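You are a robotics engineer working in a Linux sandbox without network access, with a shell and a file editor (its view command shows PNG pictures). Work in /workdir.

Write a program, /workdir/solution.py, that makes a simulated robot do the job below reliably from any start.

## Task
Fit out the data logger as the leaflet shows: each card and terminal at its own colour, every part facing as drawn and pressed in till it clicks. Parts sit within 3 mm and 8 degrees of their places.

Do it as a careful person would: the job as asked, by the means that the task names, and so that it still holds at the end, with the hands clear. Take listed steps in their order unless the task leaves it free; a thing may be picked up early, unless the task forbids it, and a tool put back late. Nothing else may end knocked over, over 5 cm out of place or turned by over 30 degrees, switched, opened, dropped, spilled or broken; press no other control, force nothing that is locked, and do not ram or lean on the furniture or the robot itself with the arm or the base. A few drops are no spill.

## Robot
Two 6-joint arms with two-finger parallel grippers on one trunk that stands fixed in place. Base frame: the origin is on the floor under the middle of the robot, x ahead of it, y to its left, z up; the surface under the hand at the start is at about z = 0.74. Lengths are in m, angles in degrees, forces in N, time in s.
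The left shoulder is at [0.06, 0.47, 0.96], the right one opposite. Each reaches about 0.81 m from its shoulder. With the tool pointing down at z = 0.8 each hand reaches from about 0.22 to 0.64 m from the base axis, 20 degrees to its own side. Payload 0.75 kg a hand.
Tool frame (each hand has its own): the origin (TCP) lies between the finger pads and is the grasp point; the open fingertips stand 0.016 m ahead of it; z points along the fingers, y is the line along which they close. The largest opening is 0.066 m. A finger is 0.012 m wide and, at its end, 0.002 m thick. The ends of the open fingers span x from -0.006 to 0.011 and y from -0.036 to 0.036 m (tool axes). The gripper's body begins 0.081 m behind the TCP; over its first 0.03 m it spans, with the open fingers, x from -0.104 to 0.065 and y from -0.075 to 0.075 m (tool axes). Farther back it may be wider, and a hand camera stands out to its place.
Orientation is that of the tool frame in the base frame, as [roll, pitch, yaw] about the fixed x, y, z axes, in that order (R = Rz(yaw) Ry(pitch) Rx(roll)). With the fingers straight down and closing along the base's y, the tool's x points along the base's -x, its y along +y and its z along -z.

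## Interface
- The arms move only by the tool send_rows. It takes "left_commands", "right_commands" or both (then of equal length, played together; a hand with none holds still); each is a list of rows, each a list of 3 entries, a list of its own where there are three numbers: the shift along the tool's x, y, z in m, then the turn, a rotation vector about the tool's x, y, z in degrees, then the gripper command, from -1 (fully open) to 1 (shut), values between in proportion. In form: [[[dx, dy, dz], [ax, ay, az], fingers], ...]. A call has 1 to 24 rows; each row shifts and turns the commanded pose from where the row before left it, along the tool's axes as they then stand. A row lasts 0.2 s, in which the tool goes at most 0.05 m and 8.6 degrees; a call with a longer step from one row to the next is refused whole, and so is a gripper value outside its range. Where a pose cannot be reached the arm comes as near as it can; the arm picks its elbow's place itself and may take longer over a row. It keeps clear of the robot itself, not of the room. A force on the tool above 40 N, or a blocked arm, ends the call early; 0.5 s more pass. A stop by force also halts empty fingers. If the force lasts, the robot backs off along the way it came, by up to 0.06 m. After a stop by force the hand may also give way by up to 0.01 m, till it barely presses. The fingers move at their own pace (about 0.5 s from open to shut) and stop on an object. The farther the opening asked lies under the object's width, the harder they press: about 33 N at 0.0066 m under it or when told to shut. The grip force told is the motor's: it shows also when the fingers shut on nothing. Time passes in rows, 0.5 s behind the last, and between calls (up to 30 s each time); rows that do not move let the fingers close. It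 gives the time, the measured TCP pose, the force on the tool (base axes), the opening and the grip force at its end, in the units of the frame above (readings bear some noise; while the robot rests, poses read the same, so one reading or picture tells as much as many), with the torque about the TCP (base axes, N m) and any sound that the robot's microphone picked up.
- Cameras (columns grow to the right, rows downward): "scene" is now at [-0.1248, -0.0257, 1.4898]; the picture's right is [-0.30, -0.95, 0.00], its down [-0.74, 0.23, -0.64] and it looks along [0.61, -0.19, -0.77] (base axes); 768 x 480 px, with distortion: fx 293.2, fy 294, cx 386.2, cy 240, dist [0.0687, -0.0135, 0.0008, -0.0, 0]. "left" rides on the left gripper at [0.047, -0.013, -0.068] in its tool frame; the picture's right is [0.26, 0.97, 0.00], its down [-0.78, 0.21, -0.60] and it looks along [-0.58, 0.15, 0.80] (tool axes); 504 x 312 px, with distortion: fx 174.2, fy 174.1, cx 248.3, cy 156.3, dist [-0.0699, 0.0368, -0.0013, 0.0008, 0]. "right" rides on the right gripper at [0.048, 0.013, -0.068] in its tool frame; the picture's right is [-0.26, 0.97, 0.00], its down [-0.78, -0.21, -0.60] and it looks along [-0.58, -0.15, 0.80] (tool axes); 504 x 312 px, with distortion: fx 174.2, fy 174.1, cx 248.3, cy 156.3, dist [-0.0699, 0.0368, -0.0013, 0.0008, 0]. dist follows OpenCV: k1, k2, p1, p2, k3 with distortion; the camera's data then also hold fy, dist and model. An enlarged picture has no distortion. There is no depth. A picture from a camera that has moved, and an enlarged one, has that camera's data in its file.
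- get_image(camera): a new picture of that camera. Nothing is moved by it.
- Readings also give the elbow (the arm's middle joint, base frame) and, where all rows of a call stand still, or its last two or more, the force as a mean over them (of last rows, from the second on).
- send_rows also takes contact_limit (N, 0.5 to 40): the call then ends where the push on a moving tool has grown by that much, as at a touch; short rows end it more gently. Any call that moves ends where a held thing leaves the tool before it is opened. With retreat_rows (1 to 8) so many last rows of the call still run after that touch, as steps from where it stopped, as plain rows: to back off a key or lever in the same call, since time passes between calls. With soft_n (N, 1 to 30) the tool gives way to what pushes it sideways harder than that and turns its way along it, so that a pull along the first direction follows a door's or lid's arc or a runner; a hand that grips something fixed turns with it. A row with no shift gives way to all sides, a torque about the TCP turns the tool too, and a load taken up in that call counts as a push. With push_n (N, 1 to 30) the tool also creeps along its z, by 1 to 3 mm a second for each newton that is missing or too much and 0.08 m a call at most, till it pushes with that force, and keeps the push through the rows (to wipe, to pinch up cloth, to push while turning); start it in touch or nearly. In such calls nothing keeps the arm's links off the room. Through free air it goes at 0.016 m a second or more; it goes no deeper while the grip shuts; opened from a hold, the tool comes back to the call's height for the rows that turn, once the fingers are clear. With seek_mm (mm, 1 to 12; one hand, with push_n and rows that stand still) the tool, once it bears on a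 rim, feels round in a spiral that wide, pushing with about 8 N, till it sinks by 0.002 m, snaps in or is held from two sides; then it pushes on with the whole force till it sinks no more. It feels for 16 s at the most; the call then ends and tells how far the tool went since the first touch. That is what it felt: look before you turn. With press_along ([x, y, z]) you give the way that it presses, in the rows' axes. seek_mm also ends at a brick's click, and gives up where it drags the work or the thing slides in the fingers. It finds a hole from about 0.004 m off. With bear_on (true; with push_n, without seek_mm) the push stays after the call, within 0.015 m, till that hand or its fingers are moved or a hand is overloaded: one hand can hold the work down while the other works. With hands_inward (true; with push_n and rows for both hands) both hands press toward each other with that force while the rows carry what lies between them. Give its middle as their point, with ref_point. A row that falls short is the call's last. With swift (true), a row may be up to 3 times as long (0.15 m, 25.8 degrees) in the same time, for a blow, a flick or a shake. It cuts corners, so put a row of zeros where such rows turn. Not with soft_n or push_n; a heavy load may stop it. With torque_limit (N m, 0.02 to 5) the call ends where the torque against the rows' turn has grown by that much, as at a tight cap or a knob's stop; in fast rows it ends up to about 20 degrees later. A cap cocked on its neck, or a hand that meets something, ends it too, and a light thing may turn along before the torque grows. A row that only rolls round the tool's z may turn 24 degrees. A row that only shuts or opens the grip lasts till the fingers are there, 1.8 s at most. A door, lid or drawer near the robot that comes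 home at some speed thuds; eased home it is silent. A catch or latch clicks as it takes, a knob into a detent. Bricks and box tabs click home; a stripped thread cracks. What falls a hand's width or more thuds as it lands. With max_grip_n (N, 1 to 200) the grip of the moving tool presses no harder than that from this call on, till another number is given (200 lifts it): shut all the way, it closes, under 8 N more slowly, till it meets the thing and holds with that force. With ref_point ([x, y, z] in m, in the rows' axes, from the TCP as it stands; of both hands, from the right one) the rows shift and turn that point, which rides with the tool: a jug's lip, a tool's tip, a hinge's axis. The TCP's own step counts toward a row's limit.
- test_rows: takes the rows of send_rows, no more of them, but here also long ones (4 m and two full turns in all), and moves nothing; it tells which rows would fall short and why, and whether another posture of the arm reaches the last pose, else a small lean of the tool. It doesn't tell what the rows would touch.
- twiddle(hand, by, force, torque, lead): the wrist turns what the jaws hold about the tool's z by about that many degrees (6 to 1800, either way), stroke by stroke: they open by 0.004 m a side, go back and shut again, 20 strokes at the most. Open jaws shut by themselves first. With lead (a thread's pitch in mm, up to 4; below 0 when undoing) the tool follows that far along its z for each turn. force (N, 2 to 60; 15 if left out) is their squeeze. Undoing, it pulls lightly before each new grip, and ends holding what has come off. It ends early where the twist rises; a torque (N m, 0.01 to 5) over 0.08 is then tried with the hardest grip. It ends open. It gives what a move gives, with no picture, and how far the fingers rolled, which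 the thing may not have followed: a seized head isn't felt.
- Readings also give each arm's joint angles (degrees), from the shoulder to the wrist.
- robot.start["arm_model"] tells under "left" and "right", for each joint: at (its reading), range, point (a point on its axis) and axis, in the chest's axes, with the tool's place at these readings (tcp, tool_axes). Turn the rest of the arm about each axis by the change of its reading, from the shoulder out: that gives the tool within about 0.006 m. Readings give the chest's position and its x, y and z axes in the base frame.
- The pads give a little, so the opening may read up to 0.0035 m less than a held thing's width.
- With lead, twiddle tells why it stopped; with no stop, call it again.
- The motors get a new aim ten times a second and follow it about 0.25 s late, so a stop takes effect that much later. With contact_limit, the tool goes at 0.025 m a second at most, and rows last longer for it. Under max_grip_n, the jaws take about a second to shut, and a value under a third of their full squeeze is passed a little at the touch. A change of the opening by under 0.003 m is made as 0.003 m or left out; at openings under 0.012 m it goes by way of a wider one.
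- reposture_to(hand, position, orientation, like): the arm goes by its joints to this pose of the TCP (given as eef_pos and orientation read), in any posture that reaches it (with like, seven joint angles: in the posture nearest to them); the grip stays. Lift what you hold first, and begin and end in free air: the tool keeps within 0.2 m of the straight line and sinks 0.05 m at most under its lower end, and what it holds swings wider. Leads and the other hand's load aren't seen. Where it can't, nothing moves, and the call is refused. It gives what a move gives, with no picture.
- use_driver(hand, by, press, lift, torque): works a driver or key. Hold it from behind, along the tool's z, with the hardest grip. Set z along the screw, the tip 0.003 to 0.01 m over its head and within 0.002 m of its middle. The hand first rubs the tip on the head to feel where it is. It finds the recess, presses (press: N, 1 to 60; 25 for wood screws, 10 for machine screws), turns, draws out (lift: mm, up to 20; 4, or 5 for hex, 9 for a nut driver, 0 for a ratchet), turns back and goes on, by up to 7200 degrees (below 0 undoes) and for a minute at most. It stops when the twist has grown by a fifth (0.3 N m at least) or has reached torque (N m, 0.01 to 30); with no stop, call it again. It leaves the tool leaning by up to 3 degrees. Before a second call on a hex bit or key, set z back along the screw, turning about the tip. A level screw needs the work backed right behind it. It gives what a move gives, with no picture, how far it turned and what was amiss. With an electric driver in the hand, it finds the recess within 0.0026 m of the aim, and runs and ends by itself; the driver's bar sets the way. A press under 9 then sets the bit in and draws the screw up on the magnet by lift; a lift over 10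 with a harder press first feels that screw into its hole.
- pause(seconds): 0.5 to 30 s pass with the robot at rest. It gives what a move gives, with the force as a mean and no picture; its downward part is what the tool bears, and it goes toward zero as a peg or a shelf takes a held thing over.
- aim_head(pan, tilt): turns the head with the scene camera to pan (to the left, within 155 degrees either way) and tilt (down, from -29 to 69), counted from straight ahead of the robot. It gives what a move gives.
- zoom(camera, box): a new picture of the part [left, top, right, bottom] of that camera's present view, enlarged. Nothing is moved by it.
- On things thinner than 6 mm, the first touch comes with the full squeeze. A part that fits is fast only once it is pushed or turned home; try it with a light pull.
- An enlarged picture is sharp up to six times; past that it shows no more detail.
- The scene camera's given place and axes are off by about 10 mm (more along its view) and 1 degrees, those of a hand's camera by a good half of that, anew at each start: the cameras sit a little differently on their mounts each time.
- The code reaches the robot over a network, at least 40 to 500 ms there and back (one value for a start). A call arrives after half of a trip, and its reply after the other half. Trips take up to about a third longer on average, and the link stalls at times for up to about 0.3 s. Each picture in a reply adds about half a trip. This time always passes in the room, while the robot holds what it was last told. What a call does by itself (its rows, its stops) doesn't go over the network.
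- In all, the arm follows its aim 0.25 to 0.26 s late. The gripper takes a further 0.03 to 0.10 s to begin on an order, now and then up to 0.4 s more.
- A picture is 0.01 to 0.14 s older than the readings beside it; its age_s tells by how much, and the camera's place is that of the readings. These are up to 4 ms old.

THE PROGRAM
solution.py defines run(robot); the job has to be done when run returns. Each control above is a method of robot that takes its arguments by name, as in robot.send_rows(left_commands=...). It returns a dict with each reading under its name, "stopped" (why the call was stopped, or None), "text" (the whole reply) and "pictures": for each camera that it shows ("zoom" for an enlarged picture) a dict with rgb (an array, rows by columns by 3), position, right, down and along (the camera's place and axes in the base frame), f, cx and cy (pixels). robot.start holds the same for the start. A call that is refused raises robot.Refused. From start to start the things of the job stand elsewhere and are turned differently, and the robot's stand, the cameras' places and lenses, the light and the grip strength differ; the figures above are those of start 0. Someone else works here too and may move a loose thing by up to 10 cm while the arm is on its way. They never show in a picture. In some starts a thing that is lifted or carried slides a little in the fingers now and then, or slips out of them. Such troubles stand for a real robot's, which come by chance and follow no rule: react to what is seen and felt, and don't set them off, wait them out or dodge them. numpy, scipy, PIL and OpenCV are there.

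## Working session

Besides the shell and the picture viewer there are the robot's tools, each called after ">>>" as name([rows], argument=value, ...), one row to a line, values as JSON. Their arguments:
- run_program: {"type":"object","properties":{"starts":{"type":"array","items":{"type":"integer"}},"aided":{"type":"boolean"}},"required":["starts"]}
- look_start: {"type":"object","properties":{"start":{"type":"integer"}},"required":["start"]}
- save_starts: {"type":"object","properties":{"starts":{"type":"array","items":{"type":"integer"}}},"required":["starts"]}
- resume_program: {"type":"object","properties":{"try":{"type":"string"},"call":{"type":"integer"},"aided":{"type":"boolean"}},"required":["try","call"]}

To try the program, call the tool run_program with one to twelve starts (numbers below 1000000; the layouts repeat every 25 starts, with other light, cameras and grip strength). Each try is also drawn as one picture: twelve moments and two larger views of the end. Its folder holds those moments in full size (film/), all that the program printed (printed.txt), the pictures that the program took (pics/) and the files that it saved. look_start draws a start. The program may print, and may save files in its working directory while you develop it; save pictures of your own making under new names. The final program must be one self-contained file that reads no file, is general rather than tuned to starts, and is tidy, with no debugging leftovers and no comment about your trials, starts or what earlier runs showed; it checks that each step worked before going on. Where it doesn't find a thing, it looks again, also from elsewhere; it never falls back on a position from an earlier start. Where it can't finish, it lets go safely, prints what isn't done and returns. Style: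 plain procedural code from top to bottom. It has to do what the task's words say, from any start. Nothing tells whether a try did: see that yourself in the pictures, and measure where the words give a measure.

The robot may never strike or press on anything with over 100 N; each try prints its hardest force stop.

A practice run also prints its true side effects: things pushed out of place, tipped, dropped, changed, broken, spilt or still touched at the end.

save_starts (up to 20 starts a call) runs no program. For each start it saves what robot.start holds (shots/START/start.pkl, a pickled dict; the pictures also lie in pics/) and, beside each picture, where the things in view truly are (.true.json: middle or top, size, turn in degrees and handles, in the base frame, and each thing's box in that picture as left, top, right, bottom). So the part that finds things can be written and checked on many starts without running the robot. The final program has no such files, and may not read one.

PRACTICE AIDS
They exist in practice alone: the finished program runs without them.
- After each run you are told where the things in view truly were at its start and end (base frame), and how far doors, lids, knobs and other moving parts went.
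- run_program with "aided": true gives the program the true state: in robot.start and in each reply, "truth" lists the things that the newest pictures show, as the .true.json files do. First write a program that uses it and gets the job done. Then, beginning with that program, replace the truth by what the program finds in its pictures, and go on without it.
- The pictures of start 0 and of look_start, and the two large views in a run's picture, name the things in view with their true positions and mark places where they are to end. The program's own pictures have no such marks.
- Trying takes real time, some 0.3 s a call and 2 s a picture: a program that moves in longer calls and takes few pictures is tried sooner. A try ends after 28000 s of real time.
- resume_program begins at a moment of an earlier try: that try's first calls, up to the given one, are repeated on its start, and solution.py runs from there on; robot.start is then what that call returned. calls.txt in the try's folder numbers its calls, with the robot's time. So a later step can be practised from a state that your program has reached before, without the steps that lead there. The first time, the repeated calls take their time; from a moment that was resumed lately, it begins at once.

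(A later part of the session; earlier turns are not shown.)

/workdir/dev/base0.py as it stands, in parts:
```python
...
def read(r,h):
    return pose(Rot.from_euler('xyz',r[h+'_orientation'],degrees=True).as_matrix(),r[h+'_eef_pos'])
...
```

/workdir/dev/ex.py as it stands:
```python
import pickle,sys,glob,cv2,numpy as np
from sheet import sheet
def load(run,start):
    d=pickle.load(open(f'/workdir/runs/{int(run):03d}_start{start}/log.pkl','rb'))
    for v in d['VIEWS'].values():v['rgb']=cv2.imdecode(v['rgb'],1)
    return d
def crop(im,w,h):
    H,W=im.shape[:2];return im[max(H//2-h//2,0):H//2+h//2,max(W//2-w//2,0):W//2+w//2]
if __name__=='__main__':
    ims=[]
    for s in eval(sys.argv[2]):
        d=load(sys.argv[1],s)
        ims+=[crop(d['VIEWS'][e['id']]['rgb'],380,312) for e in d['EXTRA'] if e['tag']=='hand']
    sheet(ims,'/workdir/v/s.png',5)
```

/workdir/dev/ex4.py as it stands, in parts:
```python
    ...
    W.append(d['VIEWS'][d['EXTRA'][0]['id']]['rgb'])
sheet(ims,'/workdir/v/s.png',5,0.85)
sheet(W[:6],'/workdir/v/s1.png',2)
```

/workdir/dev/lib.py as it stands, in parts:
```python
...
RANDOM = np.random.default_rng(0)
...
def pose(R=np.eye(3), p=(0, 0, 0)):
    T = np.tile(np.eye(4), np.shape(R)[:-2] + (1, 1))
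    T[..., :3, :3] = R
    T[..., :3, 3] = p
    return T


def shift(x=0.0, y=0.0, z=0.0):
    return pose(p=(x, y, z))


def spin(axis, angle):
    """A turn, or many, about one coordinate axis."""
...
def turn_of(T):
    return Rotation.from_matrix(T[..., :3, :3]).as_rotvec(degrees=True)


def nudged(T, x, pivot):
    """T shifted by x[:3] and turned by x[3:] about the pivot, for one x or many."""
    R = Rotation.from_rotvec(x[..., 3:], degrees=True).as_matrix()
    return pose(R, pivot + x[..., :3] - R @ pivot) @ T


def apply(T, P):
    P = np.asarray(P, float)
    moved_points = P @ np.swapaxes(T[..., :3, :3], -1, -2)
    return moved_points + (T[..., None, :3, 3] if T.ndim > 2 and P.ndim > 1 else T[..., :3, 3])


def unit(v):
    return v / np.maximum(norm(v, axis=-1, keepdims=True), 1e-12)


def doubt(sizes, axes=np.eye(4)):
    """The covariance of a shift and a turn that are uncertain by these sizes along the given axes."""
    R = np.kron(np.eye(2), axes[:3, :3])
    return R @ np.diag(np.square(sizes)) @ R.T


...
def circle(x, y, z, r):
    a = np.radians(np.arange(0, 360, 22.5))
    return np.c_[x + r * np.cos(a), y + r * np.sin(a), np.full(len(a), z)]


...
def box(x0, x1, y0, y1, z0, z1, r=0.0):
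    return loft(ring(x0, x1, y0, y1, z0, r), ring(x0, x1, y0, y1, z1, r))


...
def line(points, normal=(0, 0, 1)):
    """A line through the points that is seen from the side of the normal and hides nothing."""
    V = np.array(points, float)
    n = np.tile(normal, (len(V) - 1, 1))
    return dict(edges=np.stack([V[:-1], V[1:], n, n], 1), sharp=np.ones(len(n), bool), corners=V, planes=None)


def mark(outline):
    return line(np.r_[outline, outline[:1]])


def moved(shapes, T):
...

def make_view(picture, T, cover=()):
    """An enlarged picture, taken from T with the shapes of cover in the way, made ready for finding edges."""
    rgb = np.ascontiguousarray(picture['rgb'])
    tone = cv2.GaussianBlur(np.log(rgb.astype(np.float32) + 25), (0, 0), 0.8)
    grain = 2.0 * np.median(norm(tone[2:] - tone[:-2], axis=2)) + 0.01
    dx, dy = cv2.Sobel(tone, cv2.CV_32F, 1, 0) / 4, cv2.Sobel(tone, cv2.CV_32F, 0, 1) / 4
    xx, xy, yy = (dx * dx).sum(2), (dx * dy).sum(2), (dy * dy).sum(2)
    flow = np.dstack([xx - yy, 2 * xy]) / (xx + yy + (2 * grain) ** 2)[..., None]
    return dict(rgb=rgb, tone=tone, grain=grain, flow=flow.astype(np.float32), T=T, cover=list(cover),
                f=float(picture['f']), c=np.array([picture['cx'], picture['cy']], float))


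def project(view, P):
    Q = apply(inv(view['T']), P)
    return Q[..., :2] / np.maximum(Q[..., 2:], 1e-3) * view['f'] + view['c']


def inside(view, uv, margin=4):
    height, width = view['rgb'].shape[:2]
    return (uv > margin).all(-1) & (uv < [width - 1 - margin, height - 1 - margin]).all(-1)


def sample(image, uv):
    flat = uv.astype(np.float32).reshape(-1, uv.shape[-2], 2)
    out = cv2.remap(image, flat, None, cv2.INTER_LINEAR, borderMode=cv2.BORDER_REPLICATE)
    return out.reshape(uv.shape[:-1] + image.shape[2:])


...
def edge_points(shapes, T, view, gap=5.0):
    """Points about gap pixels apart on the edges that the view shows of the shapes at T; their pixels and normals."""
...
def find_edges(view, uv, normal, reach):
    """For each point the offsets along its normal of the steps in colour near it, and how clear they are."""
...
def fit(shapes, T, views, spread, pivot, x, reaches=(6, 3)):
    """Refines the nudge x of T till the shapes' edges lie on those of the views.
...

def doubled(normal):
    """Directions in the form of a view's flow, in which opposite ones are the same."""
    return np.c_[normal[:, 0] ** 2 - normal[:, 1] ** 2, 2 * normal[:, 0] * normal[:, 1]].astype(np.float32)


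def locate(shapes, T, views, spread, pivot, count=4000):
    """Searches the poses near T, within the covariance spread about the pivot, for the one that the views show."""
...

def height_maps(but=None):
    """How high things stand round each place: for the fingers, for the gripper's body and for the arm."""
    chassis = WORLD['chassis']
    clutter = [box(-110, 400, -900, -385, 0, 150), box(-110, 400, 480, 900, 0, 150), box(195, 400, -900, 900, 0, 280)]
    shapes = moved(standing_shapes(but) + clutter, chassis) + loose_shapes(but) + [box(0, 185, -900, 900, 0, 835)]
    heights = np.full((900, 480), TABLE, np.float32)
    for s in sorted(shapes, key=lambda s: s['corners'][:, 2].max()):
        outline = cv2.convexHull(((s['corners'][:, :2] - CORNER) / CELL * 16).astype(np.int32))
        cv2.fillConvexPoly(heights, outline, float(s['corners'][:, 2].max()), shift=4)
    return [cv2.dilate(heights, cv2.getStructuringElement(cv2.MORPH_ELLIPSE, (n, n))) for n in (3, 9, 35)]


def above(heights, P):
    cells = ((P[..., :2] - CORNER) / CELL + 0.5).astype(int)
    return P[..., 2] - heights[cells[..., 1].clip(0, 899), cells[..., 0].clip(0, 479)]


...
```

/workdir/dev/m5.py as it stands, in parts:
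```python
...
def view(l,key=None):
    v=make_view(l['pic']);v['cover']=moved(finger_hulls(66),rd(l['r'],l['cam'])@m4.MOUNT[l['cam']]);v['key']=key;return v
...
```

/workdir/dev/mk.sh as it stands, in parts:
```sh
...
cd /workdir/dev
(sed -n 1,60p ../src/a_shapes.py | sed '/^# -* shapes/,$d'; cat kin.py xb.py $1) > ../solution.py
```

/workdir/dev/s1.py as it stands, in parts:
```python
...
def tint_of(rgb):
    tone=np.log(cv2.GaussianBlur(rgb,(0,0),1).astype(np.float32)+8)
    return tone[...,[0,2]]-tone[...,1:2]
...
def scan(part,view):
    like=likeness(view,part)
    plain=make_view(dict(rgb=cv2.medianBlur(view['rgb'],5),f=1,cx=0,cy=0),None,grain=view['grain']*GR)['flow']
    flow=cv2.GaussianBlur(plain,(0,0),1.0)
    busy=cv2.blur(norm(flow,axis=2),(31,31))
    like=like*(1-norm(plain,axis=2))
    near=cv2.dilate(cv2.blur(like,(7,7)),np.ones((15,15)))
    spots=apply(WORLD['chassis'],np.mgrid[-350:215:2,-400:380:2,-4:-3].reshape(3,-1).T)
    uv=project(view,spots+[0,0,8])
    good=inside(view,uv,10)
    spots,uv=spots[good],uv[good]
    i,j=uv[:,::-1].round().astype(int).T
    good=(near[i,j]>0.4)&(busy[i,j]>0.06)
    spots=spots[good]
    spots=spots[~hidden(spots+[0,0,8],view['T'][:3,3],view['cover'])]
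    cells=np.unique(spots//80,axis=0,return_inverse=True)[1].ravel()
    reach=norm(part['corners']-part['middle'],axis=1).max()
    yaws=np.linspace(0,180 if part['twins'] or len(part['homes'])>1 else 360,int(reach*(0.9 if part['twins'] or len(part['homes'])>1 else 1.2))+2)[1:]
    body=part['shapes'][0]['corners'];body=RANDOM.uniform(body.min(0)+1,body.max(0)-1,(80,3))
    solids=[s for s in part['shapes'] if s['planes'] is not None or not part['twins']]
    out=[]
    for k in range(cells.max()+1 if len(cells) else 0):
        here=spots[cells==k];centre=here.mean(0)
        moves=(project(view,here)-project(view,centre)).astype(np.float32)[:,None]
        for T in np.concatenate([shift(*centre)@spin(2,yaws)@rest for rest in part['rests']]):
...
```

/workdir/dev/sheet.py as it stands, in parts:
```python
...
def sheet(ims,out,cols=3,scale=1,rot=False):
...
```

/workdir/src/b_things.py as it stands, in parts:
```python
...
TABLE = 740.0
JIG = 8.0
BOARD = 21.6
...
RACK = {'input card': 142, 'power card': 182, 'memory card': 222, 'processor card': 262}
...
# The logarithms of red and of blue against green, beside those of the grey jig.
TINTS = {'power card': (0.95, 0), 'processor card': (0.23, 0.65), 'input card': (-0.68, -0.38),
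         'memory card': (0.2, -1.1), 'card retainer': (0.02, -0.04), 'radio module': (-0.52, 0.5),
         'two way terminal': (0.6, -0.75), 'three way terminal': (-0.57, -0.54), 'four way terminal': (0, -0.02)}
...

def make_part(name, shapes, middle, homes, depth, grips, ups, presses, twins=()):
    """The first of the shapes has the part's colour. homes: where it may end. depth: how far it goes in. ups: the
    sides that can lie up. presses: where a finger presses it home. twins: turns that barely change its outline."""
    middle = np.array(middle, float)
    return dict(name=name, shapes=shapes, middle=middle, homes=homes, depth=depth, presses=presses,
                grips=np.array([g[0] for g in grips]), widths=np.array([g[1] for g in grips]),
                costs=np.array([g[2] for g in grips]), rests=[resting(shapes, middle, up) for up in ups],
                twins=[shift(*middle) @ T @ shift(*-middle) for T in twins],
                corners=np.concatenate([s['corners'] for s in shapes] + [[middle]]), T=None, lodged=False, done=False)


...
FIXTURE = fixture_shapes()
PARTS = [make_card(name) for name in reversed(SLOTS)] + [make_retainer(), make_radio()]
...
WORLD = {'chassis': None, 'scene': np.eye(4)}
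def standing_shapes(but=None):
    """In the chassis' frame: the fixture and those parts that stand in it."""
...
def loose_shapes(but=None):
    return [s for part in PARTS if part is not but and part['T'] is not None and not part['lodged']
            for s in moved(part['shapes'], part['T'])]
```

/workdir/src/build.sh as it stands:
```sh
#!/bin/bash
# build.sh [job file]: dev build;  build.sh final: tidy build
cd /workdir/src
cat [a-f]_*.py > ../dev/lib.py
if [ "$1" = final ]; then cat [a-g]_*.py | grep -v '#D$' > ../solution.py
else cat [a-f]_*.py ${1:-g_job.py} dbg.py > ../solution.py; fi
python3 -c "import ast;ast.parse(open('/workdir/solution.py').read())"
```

```bash
cd /workdir/dev; python3 - <<'E'
s=open('s1.py').read()
s=s.replace("""    flow=cv2.GaussianBlur(plain,(0,0),1.0)
""","""    like=like*(1-norm(plain,axis=2))
    known=np.zeros(like.shape,np.uint8)
    odd=(norm(tint_of(view['rgb'])-WORLD['grey']-(-0.27,0.23),axis=2)>0.2).astype(np.uint8)
    cv2.fillConvexPoly(odd,cv2.convexHull(project(view,apply(WORLD['chassis'],FIXTURE[0]['corners'])).astype(np.int32)),0)
    known=cv2.morphologyEx(cv2.medianBlur(odd,9),cv2.MORPH_OPEN,np.ones((45,45)))
    known=cv2.dilate(known,np.ones((5,5)))
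    uv=edge_points(standing_shapes(),WORLD['chassis'],dict(view,cover=[]),2)[1].round().astype(int)
    known[uv[:,1],uv[:,0]]=1
    known=cv2.dilate(known,np.ones((5,5)))
    if 0:cv2.imwrite('/workdir/v/t.png',(view['rgb']*(1-known[...,None]*.7))[...,::-1])
    flow=cv2.GaussianBlur(plain*(1-known[...,None]),(0,0),1.0)
""").replace("""    busy=cv2.blur(norm(flow,axis=2),(31,31))
    like=like*(1-norm(plain,axis=2))""","""    busy=cv2.blur(norm(flow,axis=2),(31,31))""")
open('s1.py','w').write(s)
E
(timeout 550 python3 s1.py 0.5 > /tmp/a.txt &  timeout 550 python3 s1.py 0.3 > /tmp/b.txt; wait); paste /tmp/a.txt /tmp/b.txt
```

```text
0 card reta true 0.50 d 7 false 0.26 [-336. -368.    1.] 0.057 7.4s	0 card reta true 0.48 d 7 false 0.30 [-44. 222.   3.] 0.057 8.0s
0 four way  true 0.40 d 6 false 0.25 [ -48. -138.    8.] 0.057 4.6s	0 four way  true 0.45 d 6 false 0.30 [ -20. -276.    8.] 0.057 5.0s
1 card reta true 0.58 d 6 false 0.34 [ 104. -154.    1.] 0.055 5.4s	1 card reta true 0.62 d 6 false 0.36 [ 104. -154.    1.] 0.055 6.8s
1 four way  true 0.46 d 4 false 0.28 [-108.  -72.    8.] 0.055 3.5s	1 four way  true 0.49 d 4 false 0.31 [ 102. -162.    2.] 0.055 4.6s
2 card reta true 0.48 d 7 false 0.21 [-112.   -6.    1.] 0.064 5.7s	2 card reta true 0.53 d 7 false 0.26 [-112.   -6.    1.] 0.064 6.4s
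2 four way  true 0.47 d 4 false 0.34 [ 132. -240.    8.] 0.064 3.4s	2 four way  true 0.50 d 4 false 0.38 [  48. -242.    2.] 0.064 4.1s
3 card reta true 0.58 d 6 false 0.29 [  28. -274.    1.] 0.054 7.2s	3 card reta true 0.64 d 6 false 0.29 [  28. -274.    1.] 0.054 8.1s
3 four way  true 0.32 d 5 false 0.29 [-110. -204.    8.] 0.054 4.4s	3 four way  true 0.33 d 5 false 0.32 [-112. -202.    8.] 0.054 4.9s
4 card reta true 0.57 d 6 false 0.35 [  74. -248.    1.] 0.069 5.8s	4 card reta true 0.63 d 6 false 0.41 [  74. -248.    1.] 0.069 6.5s
4 four way  true 0.34 d 5 false 0.30 [  18. -204.    2.] 0.069 3.7s	4 four way  true 0.36 d 144 false 0.36 [  16. -204.    2.] 0.069 4.1s
5 card reta true 0.30 d 4 false 0.20 [-110.    0.    1.] 0.071 7.3s	5 card reta true 0.27 d 2 false 0.24 [-110.  -10.    1.] 0.071 8.1s
5 four way  true 0.52 d 4 false 0.36 [ -42. -236.    2.] 0.071 4.6s	5 four way  true 0.55 d 4 false 0.36 [ -42. -236.    2.] 0.071 4.9s
6 card reta true 0.36 d 5 false 0.19 [-112.  -10.    1.] 0.074 6.4s	6 card reta true 0.44 d 4 false 0.22 [  22. -286.    3.] 0.074 7.0s
6 four way  true 0.39 d 6 false 0.34 [ 130. -280.    8.] 0.074 3.9s	6 four way  true 0.44 d 6 false 0.35 [ 130. -280.   11.] 0.074 4.8s
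7 card reta true 0.62 d 6 false 0.37 [  -2. -218.    1.] 0.059 8.0s	7 card reta true 0.61 d 6 false 0.38 [  -2. -218.    1.] 0.059 8.3s
7 four way  true 0.37 d 5 false 0.27 [  -6. -140.    8.] 0.059 5.2s	7 four way  true 0.38 d 5 false 0.27 [ -30. -202.    8.] 0.059 5.2s
8 card reta true 0.34 d 4 false 0.23 [-336. -382.    3.] 0.064 7.6s	8 card reta true 0.42 d 4 false 0.29 [-110.   -6.    1.] 0.064 8.2s
8 four way  true 0.35 d 5 false 0.27 [  72. -158.   11.] 0.064 4.8s	8 four way  true 0.35 d 5 false 0.32 [  72. -158.   11.] 0.064 5.3s
10 card reta true 0.56 d 6 false 0.38 [ -18. -326.    1.] 0.056 6.8s	10 card reta true 0.53 d 6 false 0.38 [ -18. -326.    1.] 0.056 7.4s
10 four way  true 0.29 d 404 false 0.30 [-100.  116.    8.] 0.056 4.4s	10 four way  true 0.34 d 6 false 0.27 [-52. 160.   8.] 0.056 4.6s
```

```bash
cd /workdir/src; python3 - <<'E'
s=open('a_shapes.py').read()
s=s.replace('''def mark(outline):
    return line(np.r_[outline, outline[:1]])''','''def mark(outline):
    """An outline drawn on a top face. Its short normal keeps it out of grazing views."""
    return line(np.r_[outline, outline[:1]], (0, 0, 0.1))''')
open('a_shapes.py','w').write(s)

s=open('c_vision.py').read()
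a=s.index("def make_view");b=s.index("def project")
s=s[:a]+'''def tone_of(rgb):
    return cv2.GaussianBlur(np.log(rgb.astype(np.float32) + 25), (0, 0), 0.8)


def tint_of(rgb):
    tone = np.log(cv2.GaussianBlur(rgb, (0, 0), 1).astype(np.float32) + 8)
    return tone[..., [0, 2]] - tone[..., 1:2]


def flow_of(tone, grain):
    """The edges at each pixel as a vector at twice their angle, of length near 1 where they are clear."""
    dx, dy = cv2.Sobel(tone, cv2.CV_32F, 1, 0) / 4, cv2.Sobel(tone, cv2.CV_32F, 0, 1) / 4
    xx, xy, yy = (dx * dx).sum(2), (dx * dy).sum(2), (dy * dy).sum(2)
    return (np.dstack([xx - yy, 2 * xy]) / (xx + yy + grain ** 2)[..., None]).astype(np.float32)


def make_view(picture, T, cover=()):
    """An enlarged picture, taken from T with the shapes of cover in the way, made ready for finding edges."""
    rgb = np.ascontiguousarray(picture['rgb'])
    tone = tone_of(rgb)
    grain = 2.0 * np.median(norm(tone[2:] - tone[:-2], axis=2)) + 0.01
    return dict(rgb=rgb, tone=tone, grain=grain, flow=flow_of(tone, 2 * grain), T=T, cover=list(cover),
                f=float(picture['f']), c=np.array([picture['cx'], picture['cy']], float))


'''+s[b:]
s=s.replace('''def doubled(normal):''','''def evidence(shapes, T, view):
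    """How many more of the shapes' edge points the view shows than it lacks, roughly."""
    _, uv, normal = edge_points(shapes, T, view, 2.0)
    if len(uv) < 8:
        return 0.0
    place, clear = find_edges(view, uv, normal, 2)
    return ((clear * np.exp(-0.5 * place ** 2)).max(1) - 0.3).sum()


def doubled(normal):''')
open('c_vision.py','w').write(s)
E
cat > e_seek.py <<'E'
# ---------------------------------------------------------------- finding loose parts

def likeness(view, part):
    """For each pixel of a scene view, how well it has the part's colour."""
    tint = np.array(TINTS[part['name']])
    off = norm(tint_of(view['rgb']) - WORLD['grey'] - tint, axis=2) / (0.08 + 0.14 * norm(tint))
    return np.exp(-0.5 * off ** 2).astype(np.float32)


def inner_pixels(part, T, view, outline):
    """Pixels on the part's coloured body that lie well off its edges."""
    corners = part['shapes'][0]['corners']
    uv = project(view, apply(T, RANDOM.uniform(corners.min(0) + 0.5, corners.max(0) - 0.5, (80, 3))))
    return uv[np.argsort(-norm(uv[:, None] - outline, axis=2).min(1))[:16]]


def explained(view, part):
    """Where a wide scene view shows the edges of known things, or something large that stands beside the jig."""
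    chassis = WORLD['chassis']
    odd = (norm(tint_of(view['rgb']) - WORLD['grey'] - TINTS['table'], axis=2) > 0.2).astype(np.uint8)
    cv2.fillConvexPoly(odd, cv2.convexHull(project(view, apply(chassis, FIXTURE[0]['corners'])).astype(np.int32)), 0)
    mask = cv2.dilate(cv2.morphologyEx(cv2.medianBlur(odd, 9), cv2.MORPH_OPEN, np.ones((45, 45))), np.ones((5, 5)))
    shapes = moved(standing_shapes(part), chassis) + loose_shapes(part)
    columns, rows = edge_points(shapes, np.eye(4), dict(view, cover=[]), 2)[1].round().astype(int).T
    mask[rows, columns] = 1
    return cv2.dilate(mask, np.ones((5, 5)))


def scan(part, view):
    """Poses in which a wide scene view might show the part lying about, each with its merit."""
    flow = flow_of(tone_of(cv2.medianBlur(view['rgb'], 5)), 0.8 * view['grain'])
    like = likeness(view, part)
    near = cv2.dilate(cv2.blur(like, (5, 5)), np.ones((21, 21)))
    like *= 1 - norm(flow, axis=2)
    if norm(TINTS[part['name']]) < 0.2:
        flow *= 1 - explained(view, part)[..., None]
    flow = cv2.GaussianBlur(flow, (0, 0), 1.0)
    places = apply(WORLD['chassis'], np.mgrid[-350:215:2, -400:400:2, -4:-3].reshape(3, -1).T)
    busy = cv2.blur(norm(flow, axis=2), (31, 31))
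    places = places[inside(view, project(view, places + [0, 0, 8]), 10)]
    columns, rows = project(view, places + [0, 0, 8]).astype(int).T
    places = places[(near[rows, columns] > 0.4) & (busy[rows, columns] > 0.08)]
    reach = norm(part['corners'] - part['middle'], axis=1).max()
    period = 180 if len(part['twins']) > 1 or len(part['homes']) > 1 else 360
    lies = np.concatenate([spin(2, np.arange(0, period, min(12, 200 / reach))) @ rest for rest in part['rests']])
    shapes = [s for s in part['shapes'] if s['planes'] is not None]
    found = []
    for cell in np.unique(places // 100, axis=0):
        here = places[(places // 100 == cell).all(1)]
        moves = (project(view, here) - project(view, here.mean(0)))[:, None]
        for T in shift(*here.mean(0)) @ lies:
            _, uv, normal = edge_points(shapes, T, dict(view, cover=[]), max(3, reach / 9))
            if len(uv) > 10:
                merit = (sample(flow, moves + uv) * doubled(normal)).sum(2).mean(1)
                merit *= sample(like, moves + inner_pixels(part, T, view, uv)).mean(1)
                found.append((merit.max(), shift(*here[merit.argmax()] - here.mean(0)) @ T))
    return found


def middle_of(part, T=None):
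    return apply(part['T'] if T is None else T, part['middle'])


def apart(A, B):
    """The angle between two poses."""
    return norm(turn_of(A @ inv(B)), axis=-1)


def rested(part, T, eye):
    """The pose T moved along the line of sight to where the part rests on what is under it."""
    ground = height_maps(part, grow=(1,))[0]
    points = apply(T, np.r_[part['corners'], (part['corners'] + part['middle']) / 2])
    steps = np.arange(-25, 25, 0.5)[:, None] * unit(middle_of(part, T) - eye)
    gaps = above(np.minimum(ground, TABLE + JIG + BOARD), points + steps[:, None]).min(1)
    return shift(*steps[np.argmax(gaps < 0.3)]) @ T if gaps.min() < 0.3 < gaps[0] else T


def weigh_twins(part, T, view):
    """Adds what the view says of the part's look-alike poses near T to its votes, and gives the likeliest pose."""
    if len(part['twins']) == 1:
        return T
    middle, poses = middle_of(part, T), []
    for twin in T @ np.array(part['twins']):
        x = fit(part['shapes'], twin, [view], doubt([1, 1, 1, 1.5, 1.5, 1.5]), middle, np.zeros(6), (3,))[0]
        poses.append(nudged(twin, x, middle))
        part['votes'].append((twin, evidence(part['shapes'], poses[-1], view)))
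    tally = np.array([sum(value for voted, value in part['votes'] if apart(voted, P) < 35) for P in poses])
    first, second = np.argsort(-tally)[:2]
    part.update(margin=tally[first] - tally[second], rival=poses[second])
    print('    twins', tally.round(1))  #D
    return poses[first]


def confirm(part, T, view, sizes):
    """The part's pose near T in a close scene view, and how sure that is, by its edges and its colour."""
    found = locate(part['shapes'], T, [view], doubt(sizes), middle_of(part, T), 2000)
    outline = edge_points(part['shapes'], found['T'], view, 3)[1]
    if len(outline) < 20:
        return 0.0, T
    like = sample(likeness(view, part), inner_pixels(part, found['T'], view, outline)[None]).mean()
    return found['score'] * min(0.3 + 1.5 * like, 1), found['T']


E
cat > /tmp/p.py <<'E'
s=open('/workdir/src/b_things.py').read()
s=s.replace("TINTS = {'power card'","TINTS = {'table': (-0.27, 0.23), 'power card'").replace("twins=[shift(*middle) @ T @ shift(*-middle) for T in twins],","twins=[shift(*middle) @ T @ shift(*-middle) for T in twins], votes=[], margin=np.inf,").replace("presses, twins=()):","presses, twins=(np.eye(4),)):")
open('/workdir/src/b_things.py','w').write(s)
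s=open('/workdir/src/f_plan.py').read()
s=s.replace("def height_maps(but=None):","def height_maps(but=None, grow=(3, 9, 35)):").replace("for n in (3, 9, 35)]","for n in grow]")
open('/workdir/src/f_plan.py','w').write(s)
E
python3 /tmp/p.py; ./build.sh t3.py; cd ../dev; cat > s2.py <<'E'
from ex import *
from lib import *
import time
np.set_printoptions(precision=2,suppress=True,linewidth=200)
def setup(r,s):
    d=load(r,s);C=WORLD['chassis']=d['WORLD']['chassis']
    for p in PARTS:p.update(T=None,votes=[],margin=99)
    for p in PARTS[:4]:p.update(T=C@shift(y=RACK[p['name']]),lodged=True)
    cover=moved(standing_shapes()[1:],C)
    for e in d['EXTRA']: e['view']=make_view(d['VIEWS'][e['id']],e['T'],cover+e['cover'])
    vs=[e['view'] for e in d['EXTRA'][:2]]
    g=np.mgrid[-110:100:10,-290:-120:10,0:1].reshape(3,-1).T
    WORLD['grey']=np.median(sample(tint_of(vs[0]['rgb']),project(vs[0],apply(C,g))[None])[0],0)
    return d,vs
SETS=[(20,0),(19,1),(20,2),(20,3),(20,4),(19,5),(20,6),(20,7),(20,8),(20,10)]
if __name__=='__main__':
  R={}
  for r,s in SETS[int(sys.argv[1])::2]:
    d,vs=setup(r,s);e=d['EXTRA'][0]
    for part in [PARTS[k] for k in (5,6,7,4,8)]:
        t=e['truth'][part['name']];p=apply(e['D'],np.array(t['centre'])*1000)
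        t0=time.time();out=sorted(scan(part,vs[0])+(scan(part,vs[1]) if part is PARTS[5] else []),key=lambda o:-o[0])
        dist=np.array([norm(apply(T,part['middle'])-p) for m,T in out]);m=np.array([o[0] for o in out])
        bad=np.flatnonzero(dist>25)
        close=[x['view'] for x in d['EXTRA'] if x['tag']=='scene' and x['name']==part['name']][0]
        tried=[];res=[]
        for mm,T in out[:60]:
            if len(tried)<5 and norm(middle_of(part,T)-p)<25 and all(apart(T,U)>25 for U in tried):
                tried.append(T);res.append(confirm(part,T,close,[3,3,3,7,7,7] if part is not PARTS[4] else [3,3,3,4,4,2]))
        sc,T=max(res,key=lambda r:r[0]);T=rested(part,T,close['T'][:3,3]);T=part['T']=weigh_twins(part,T,close)
        R[s,part['name']]=T,part['votes']
        c=(part['corners'].min(0)+part['corners'].max(0))/2
        print(s,part['name'][:9],'true %.2f'%m[dist<18].max(initial=0),'false %.2f'%m[bad].max(initial=0),np.array([r[0] for r in res]),'err',(apply(T,c)-p).round(1),'top',round(np.degrees(np.arctan2(T[1,2],T[0,2]))-t['yaw']+90)%360,'up',T[2,:3],'m %.1f'%part['margin'],'%.1fs'%(time.time()-t0),flush=True)
  pickle.dump(R,open(f's2_{sys.argv[1]}.pkl','wb'))
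E
(timeout 550 python3 s2.py 0 > /tmp/a.txt &  timeout 550 python3 s2.py 1 > /tmp/b.txt; wait); cat /tmp/a.txt /tmp/b.txt | grep -v twins
```

```text
0 radio mod true 0.30 false 0.10 [0.71 0.42 0.47 0.36 0.41] err [-1.  -0.   0.5] top 265 up [-0.01 -1.    0.  ] m 99.0 3.3s
0 two way t true 0.49 false 0.07 [0.65 0.46 0.38 0.52 0.36] err [ 0.  -0.6  0.3] top 0 up [ 1.   -0.   -0.02] m 15.6 0.9s
0 three way true 0.55 false 0.11 [0.49 0.5  0.4  0.24 0.32] err [-0.4 -0.5  0. ] top 0 up [1.   0.   0.01] m 13.2 1.3s
0 card reta true 0.47 false 0.41 [0.76 0.5 ] err [ 0.3 -0.7 -0.4] top 54 up [-0.01 -0.01  1.  ] m 99.0 10.8s
0 four way  true 0.43 false 0.26 [0.46 0.34 0.33 0.42 0.4 ] err [-0.  -0.9  2.6] top 359 up [0.97 0.01 0.24] m 19.1 7.0s
2 radio mod true 0.44 false 0.11 [0.72 0.47 0.38 0.37 0.45] err [-0.9 -0.2  0.3] top 265 up [ 0. -1.  0.] m 99.0 2.9s
2 two way t true 0.32 false 0.06 [0.56 0.67 0.47 0.33 0.36] err [-1.9  0.2  1.7] top 1 up [ 0.98  0.02 -0.21] m 28.4 0.9s
2 three way true 0.50 false 0.08 [0.44 0.5  0.47 0.41 0.37] err [-0.3  0.1  0.3] top 270 up [ 1.   -0.06  0.01] m 4.5 1.0s
2 card reta true 0.55 false 0.30 [0.69 0.44] err [-0.7 -0.1  0.7] top 111 up [ 0.   -0.01  1.  ] m 99.0 8.0s
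2 four way  true 0.50 false 0.25 [0.55 0.29 0.42] err [-0.3 -0.1  0.4] top 1 up [ 1.   -0.   -0.02] m 36.7 5.3s
4 radio mod true 0.10 false 0.03 [0.71 0.28 0.29 0.29 0.26] err [0.5 0.6 0.5] top 315 up [ 0. -0.  1.] m 99.0 5.0s
4 two way t true 0.45 false 0.04 [0.56 0.39 0.38 0.4  0.43] err [-0.5 -0.2  0.7] top 0 up [ 1.    0.   -0.01] m 9.9 1.0s
4 three way true 0.47 false 0.06 [0.51 0.55 0.32 0.33 0.37] err [-1.   0.1  1. ] top 270 up [ 1.   -0.06  0.03] m 4.9 1.0s
4 card reta true 0.56 false 0.33 [0.53 0.44] err [-1.2  0.8  1.9] top 356 up [ 0.14 -0.01  0.99] m 99.0 9.0s
4 four way  true 0.34 false 0.26 [0.39 0.28 0.33 0.28 0.3 ] err [-0.5 -0.1  0.5] top 0 up [ 1.    0.   -0.02] m 19.8 5.9s
6 radio mod true 0.34 false 0.10 [0.69 0.4  0.5  0.42 0.28] err [ 0.   0.7 -0. ] top 298 up [ 0. -1.  0.] m 99.0 4.0s
6 two way t true 0.51 false 0.06 [0.6  0.51 0.45 0.34 0.34] err [-1.9  0.1  1.6] top 2 up [ 0.98 -0.03 -0.2 ] m 19.0 0.8s
6 three way true 0.47 false 0.08 [0.51 0.5  0.4  0.32 0.39] err [-0.7  0.   0.6] top 270 up [ 1.   -0.05  0.01] m 0.3 1.2s
6 card reta true 0.45 false 0.22 [0.64 0.46] err [ 7.9 -3.1 -3.1] top 155 up [-0.12  0.06  0.99] m 99.0 9.7s
6 four way  true 0.39 false 0.27 [0.45 0.31 0.28] err [-0.8  0.   0.7] top 0 up [ 1.   -0.    0.03] m 19.3 6.3s
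8 radio mod true 0.24 false 0.07 [0.65 0.43 0.3  0.44 0.18] err [-9.7  2.4  8.5] top 264 up [-0.02 -1.    0.02] m 99.0 3.6s
8 two way t true 0.34 false 0.05 [0.54 0.36 0.48 0.44 0.45] err [-0.8 -0.4  0.7] top 179 up [ 1.    0.   -0.04] m 0.5 0.9s
8 three way true 0.58 false 0.08 [0.53 0.52 0.59 0.41 0.44] err [-1.8  0.1  1.9] top 1 up [ 0.97 -0.   -0.24] m 9.5 1.1s
8 card reta true 0.39 false 0.26 [0.63 0.53] err [-0.9 -0.1  1. ] top 108 up [ 0.   -0.01  1.  ] m 99.0 10.5s
8 four way  true 0.34 false 0.24 [0.4  0.38 0.32 0.31 0.35] err [-1.9 -1.5 -3.1] top 179 up [ 1.    0.03 -0.02] m 8.7 7.4s
1 radio mod true 0.33 false 0.08 [0.73 0.45 0.45 0.71 0.33] err [-0.4 -0.1  0.3] top 265 up [-0.01 -1.    0.  ] m 99.0 2.0s
1 two way t true 0.26 false 0.06 [0.56 0.36 0.45 0.46 0.28] err [-0.3 -0.2  0.4] top 181 up [1.   0.01 0.  ] m 2.4 1.0s
1 three way true 0.53 false 0.10 [0.53 0.45 0.48 0.39 0.29] err [-1.7  0.1  2.3] top 2 up [ 0.97 -0.01 -0.26] m 15.7 1.1s
1 card reta true 0.49 false 0.27 [0.73 0.51 0.28] err [-0.2 -0.2  0.2] top 282 up [ 0. -0.  1.] m 99.0 8.9s
1 four way  true 0.49 false 0.25 [0.42 0.4  0.29 0.27 0.26] err [-1.4  0.5  2.8] top 181 up [ 0.92  0.01 -0.39] m 32.3 5.5s
3 radio mod true 0.13 false 0.04 [0.73 0.46 0.74 0.28 0.44] err [ 0.4 -0.6  0.6] top 107 up [-0.  0.  1.] m 99.0 4.7s
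3 two way t true 0.47 false 0.04 [0.59 0.3  0.38 0.3  0.23] err [-0.6 -0.1  0.3] top 359 up [ 1.   -0.    0.02] m 5.3 1.0s
3 three way true 0.53 false 0.15 [0.51 0.62 0.47 0.26 0.36] err [-1.7  0.2  1.9] top 1 up [ 0.97 -0.01 -0.24] m 30.9 1.3s
3 card reta true 0.64 false 0.27 [0.69 0.47] err [-0.8 -0.1  0.8] top 26 up [-0.02 -0.01  1.  ] m 99.0 10.1s
3 four way  true 0.33 false 0.26 [0.53 0.34 0.32 0.29 0.31] err [-0.2  0.1  0.4] top 0 up [ 1.   -0.01 -0.02] m 18.2 6.5s
5 radio mod true 0.31 false 0.04 [0.46 0.44 0.28 0.23 0.13] err [ 0.2 -0.2  0.3] top 265 up [ 0.   -1.    0.01] m 99.0 1.8s
5 two way t true 0.32 false 0.05 [0.51 0.49 0.62 0.37 0.38] err [-0.2 -0.9  1.2] top 214 up [-0.02  1.   -0.02] m 13.0 1.0s
5 three way true 0.61 false 0.12 [0.52 0.44 0.49 0.32 0.31] err [-2.   0.1  2.1] top 91 up [ 0.97 -0.02 -0.23] m 20.7 1.1s
5 card reta true 0.32 false 0.23 [0.6  0.44 0.42] err [-0.1 -0.2  0.3] top 350 up [-0.24  0.04  0.97] m 99.0 9.8s
5 four way  true 0.54 false 0.22 [0.44 0.4  0.35 0.3  0.34] err [-1.1  0.6  3.3] top 182 up [ 0.92  0.   -0.4 ] m 16.6 6.0s
7 radio mod true 0.36 false 0.11 [0.69 0.45 0.41 0.41 0.43] err [-0.  -0.5  0.4] top 265 up [-0.01 -1.    0.01] m 99.0 2.1s
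7 two way t true 0.44 false 0.04 [0.57 0.37 0.33 0.24 0.36] err [-0.6 -0.1  0.3] top 359 up [1.   0.   0.03] m 15.2 1.0s
7 three way true 0.56 false 0.14 [0.41 0.51 0.5  0.49 0.28] err [-0.5  0.1  0.7] top 0 up [ 1.    0.01 -0.01] m 15.2 1.4s
7 card reta true 0.74 false 0.40 [0.77 0.77 0.46 0.5 ] err [-0.9 -0.   0.9] top 136 up [ 0.01 -0.01  1.  ] m 99.0 11.8s
7 four way  true 0.39 false 0.23 [0.47 0.29 0.36 0.4  0.4 ] err [-0.3 -0.4 -0. ] top 358 up [ 0.94 -0.12  0.32] m 23.5 7.8s
10 radio mod true 0.43 false 0.10 [0.67 0.41 0.47 0.43 0.42] err [-0.5 -0.4  0.6] top 264 up [-0.02 -1.    0.01] m 99.0 3.5s
10 two way t true 0.47 false 0.05 [0.53 0.42 0.38 0.4  0.31] err [-0.8  0.   0.4] top 359 up [ 1.   -0.01  0.04] m 9.3 0.8s
10 three way true 0.56 false 0.09 [0.51 0.48 0.23 0.27 0.15] err [-0.5  0.1  0.5] top 0 up [ 1.   -0.   -0.01] m 9.2 1.3s
10 card reta true 0.61 false 0.45 [0.77 0.49 0.69 0.49] err [-1.8  0.4  2. ] top 290 up [-0.01  0.03  1.  ] m 99.0 10.9s
10 four way  true 0.31 false 0.25 [0.48 0.28 0.4  0.3  0.29] err [-0.3 -0.1  0.5] top 359 up [ 1.   -0.01  0.  ] m 4.3 6.9s
```

```bash
cd /workdir/dev; cat > s3.py <<'E'
from s2 import *
ims=[]
for s,i in [(3,16),(3,17),(3,20),(7,22),(7,23),(10,21),(10,22),(7,21),(10,19)]:
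    d,vs=setup(20,s)
    e=[e for e in d['EXTRA'] if e['id']==i][0];part=[p for p in PARTS if p['name']==e['name']][0]
    T=pickle.load(open(f's2_{[x[1] for x in SETS].index(s)%2}.pkl','rb'))[s,e['name']][0]
    w=part['corners'][:,1].max()
    r=locate([box(-6,6,-w,w,0,23)],T,[e['view']],doubt([5,5,5,7,7,7]),middle_of(part,T),8000)
    r=locate(part['shapes'],r['T'],[e['view']],doubt([1,1,1,2,2,2]),middle_of(part,r['T']))
    print(s,i,r['score'],r['T'][2,:3],middle_of(part,r['T'])-middle_of(part,T))
    uv=edge_points(part['shapes'],r['T'],e['view'],3)[1]
    im=(255*(e['view']['rgb']/255.)**0.7).astype(np.uint8);k=3.4
    im=cv2.resize(im,None,fx=k,fy=k,interpolation=cv2.INTER_CUBIC)
    for u,v in (uv+.5)*k-.5:cv2.circle(im,(int(u*16),int(v*16)),14,(255,0,255),-1,cv2.LINE_AA,4)
    c=((uv.min(0)+uv.max(0))/2*k).astype(int)
    ims.append(im[max(c[1]-250,0):c[1]+250,c[0]-280:c[0]+280])
sheet(ims,'/workdir/v/s.png',3)
E
python3 s3.py
```

```text
3 16 0.5945423111505705 [ 1.    0.   -0.02] [-1.45  4.6  -1.52]
3 17 0.660964416356476 [ 1.   -0.01 -0.02] [-0.95  4.47 -0.36]
3 20 0.5186332471559494 [ 1.    0.01 -0.01] [-2.59  4.38 -3.29]
7 22 0.5838392441261483 [ 0.95 -0.12  0.29] [2.35 1.7  2.17]
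7 23 0.6205755818186233 [ 0.95 -0.13  0.3 ] [3.99 2.78 2.35]
10 21 0.5233050921881842 [ 1.    0.01 -0.01] [ 1.5  -0.01  0.04]
10 22 0.5563660614647803 [ 1.    0.01 -0.  ] [-1.26 -0.09 -0.74]
7 21 0.5950146106109174 [ 1.    0.01 -0.  ] [2.84 4.17 2.12]
10 19 0.5600612158635299 [ 1.    0.   -0.01] [-1.37  1.78 -1.24]
```

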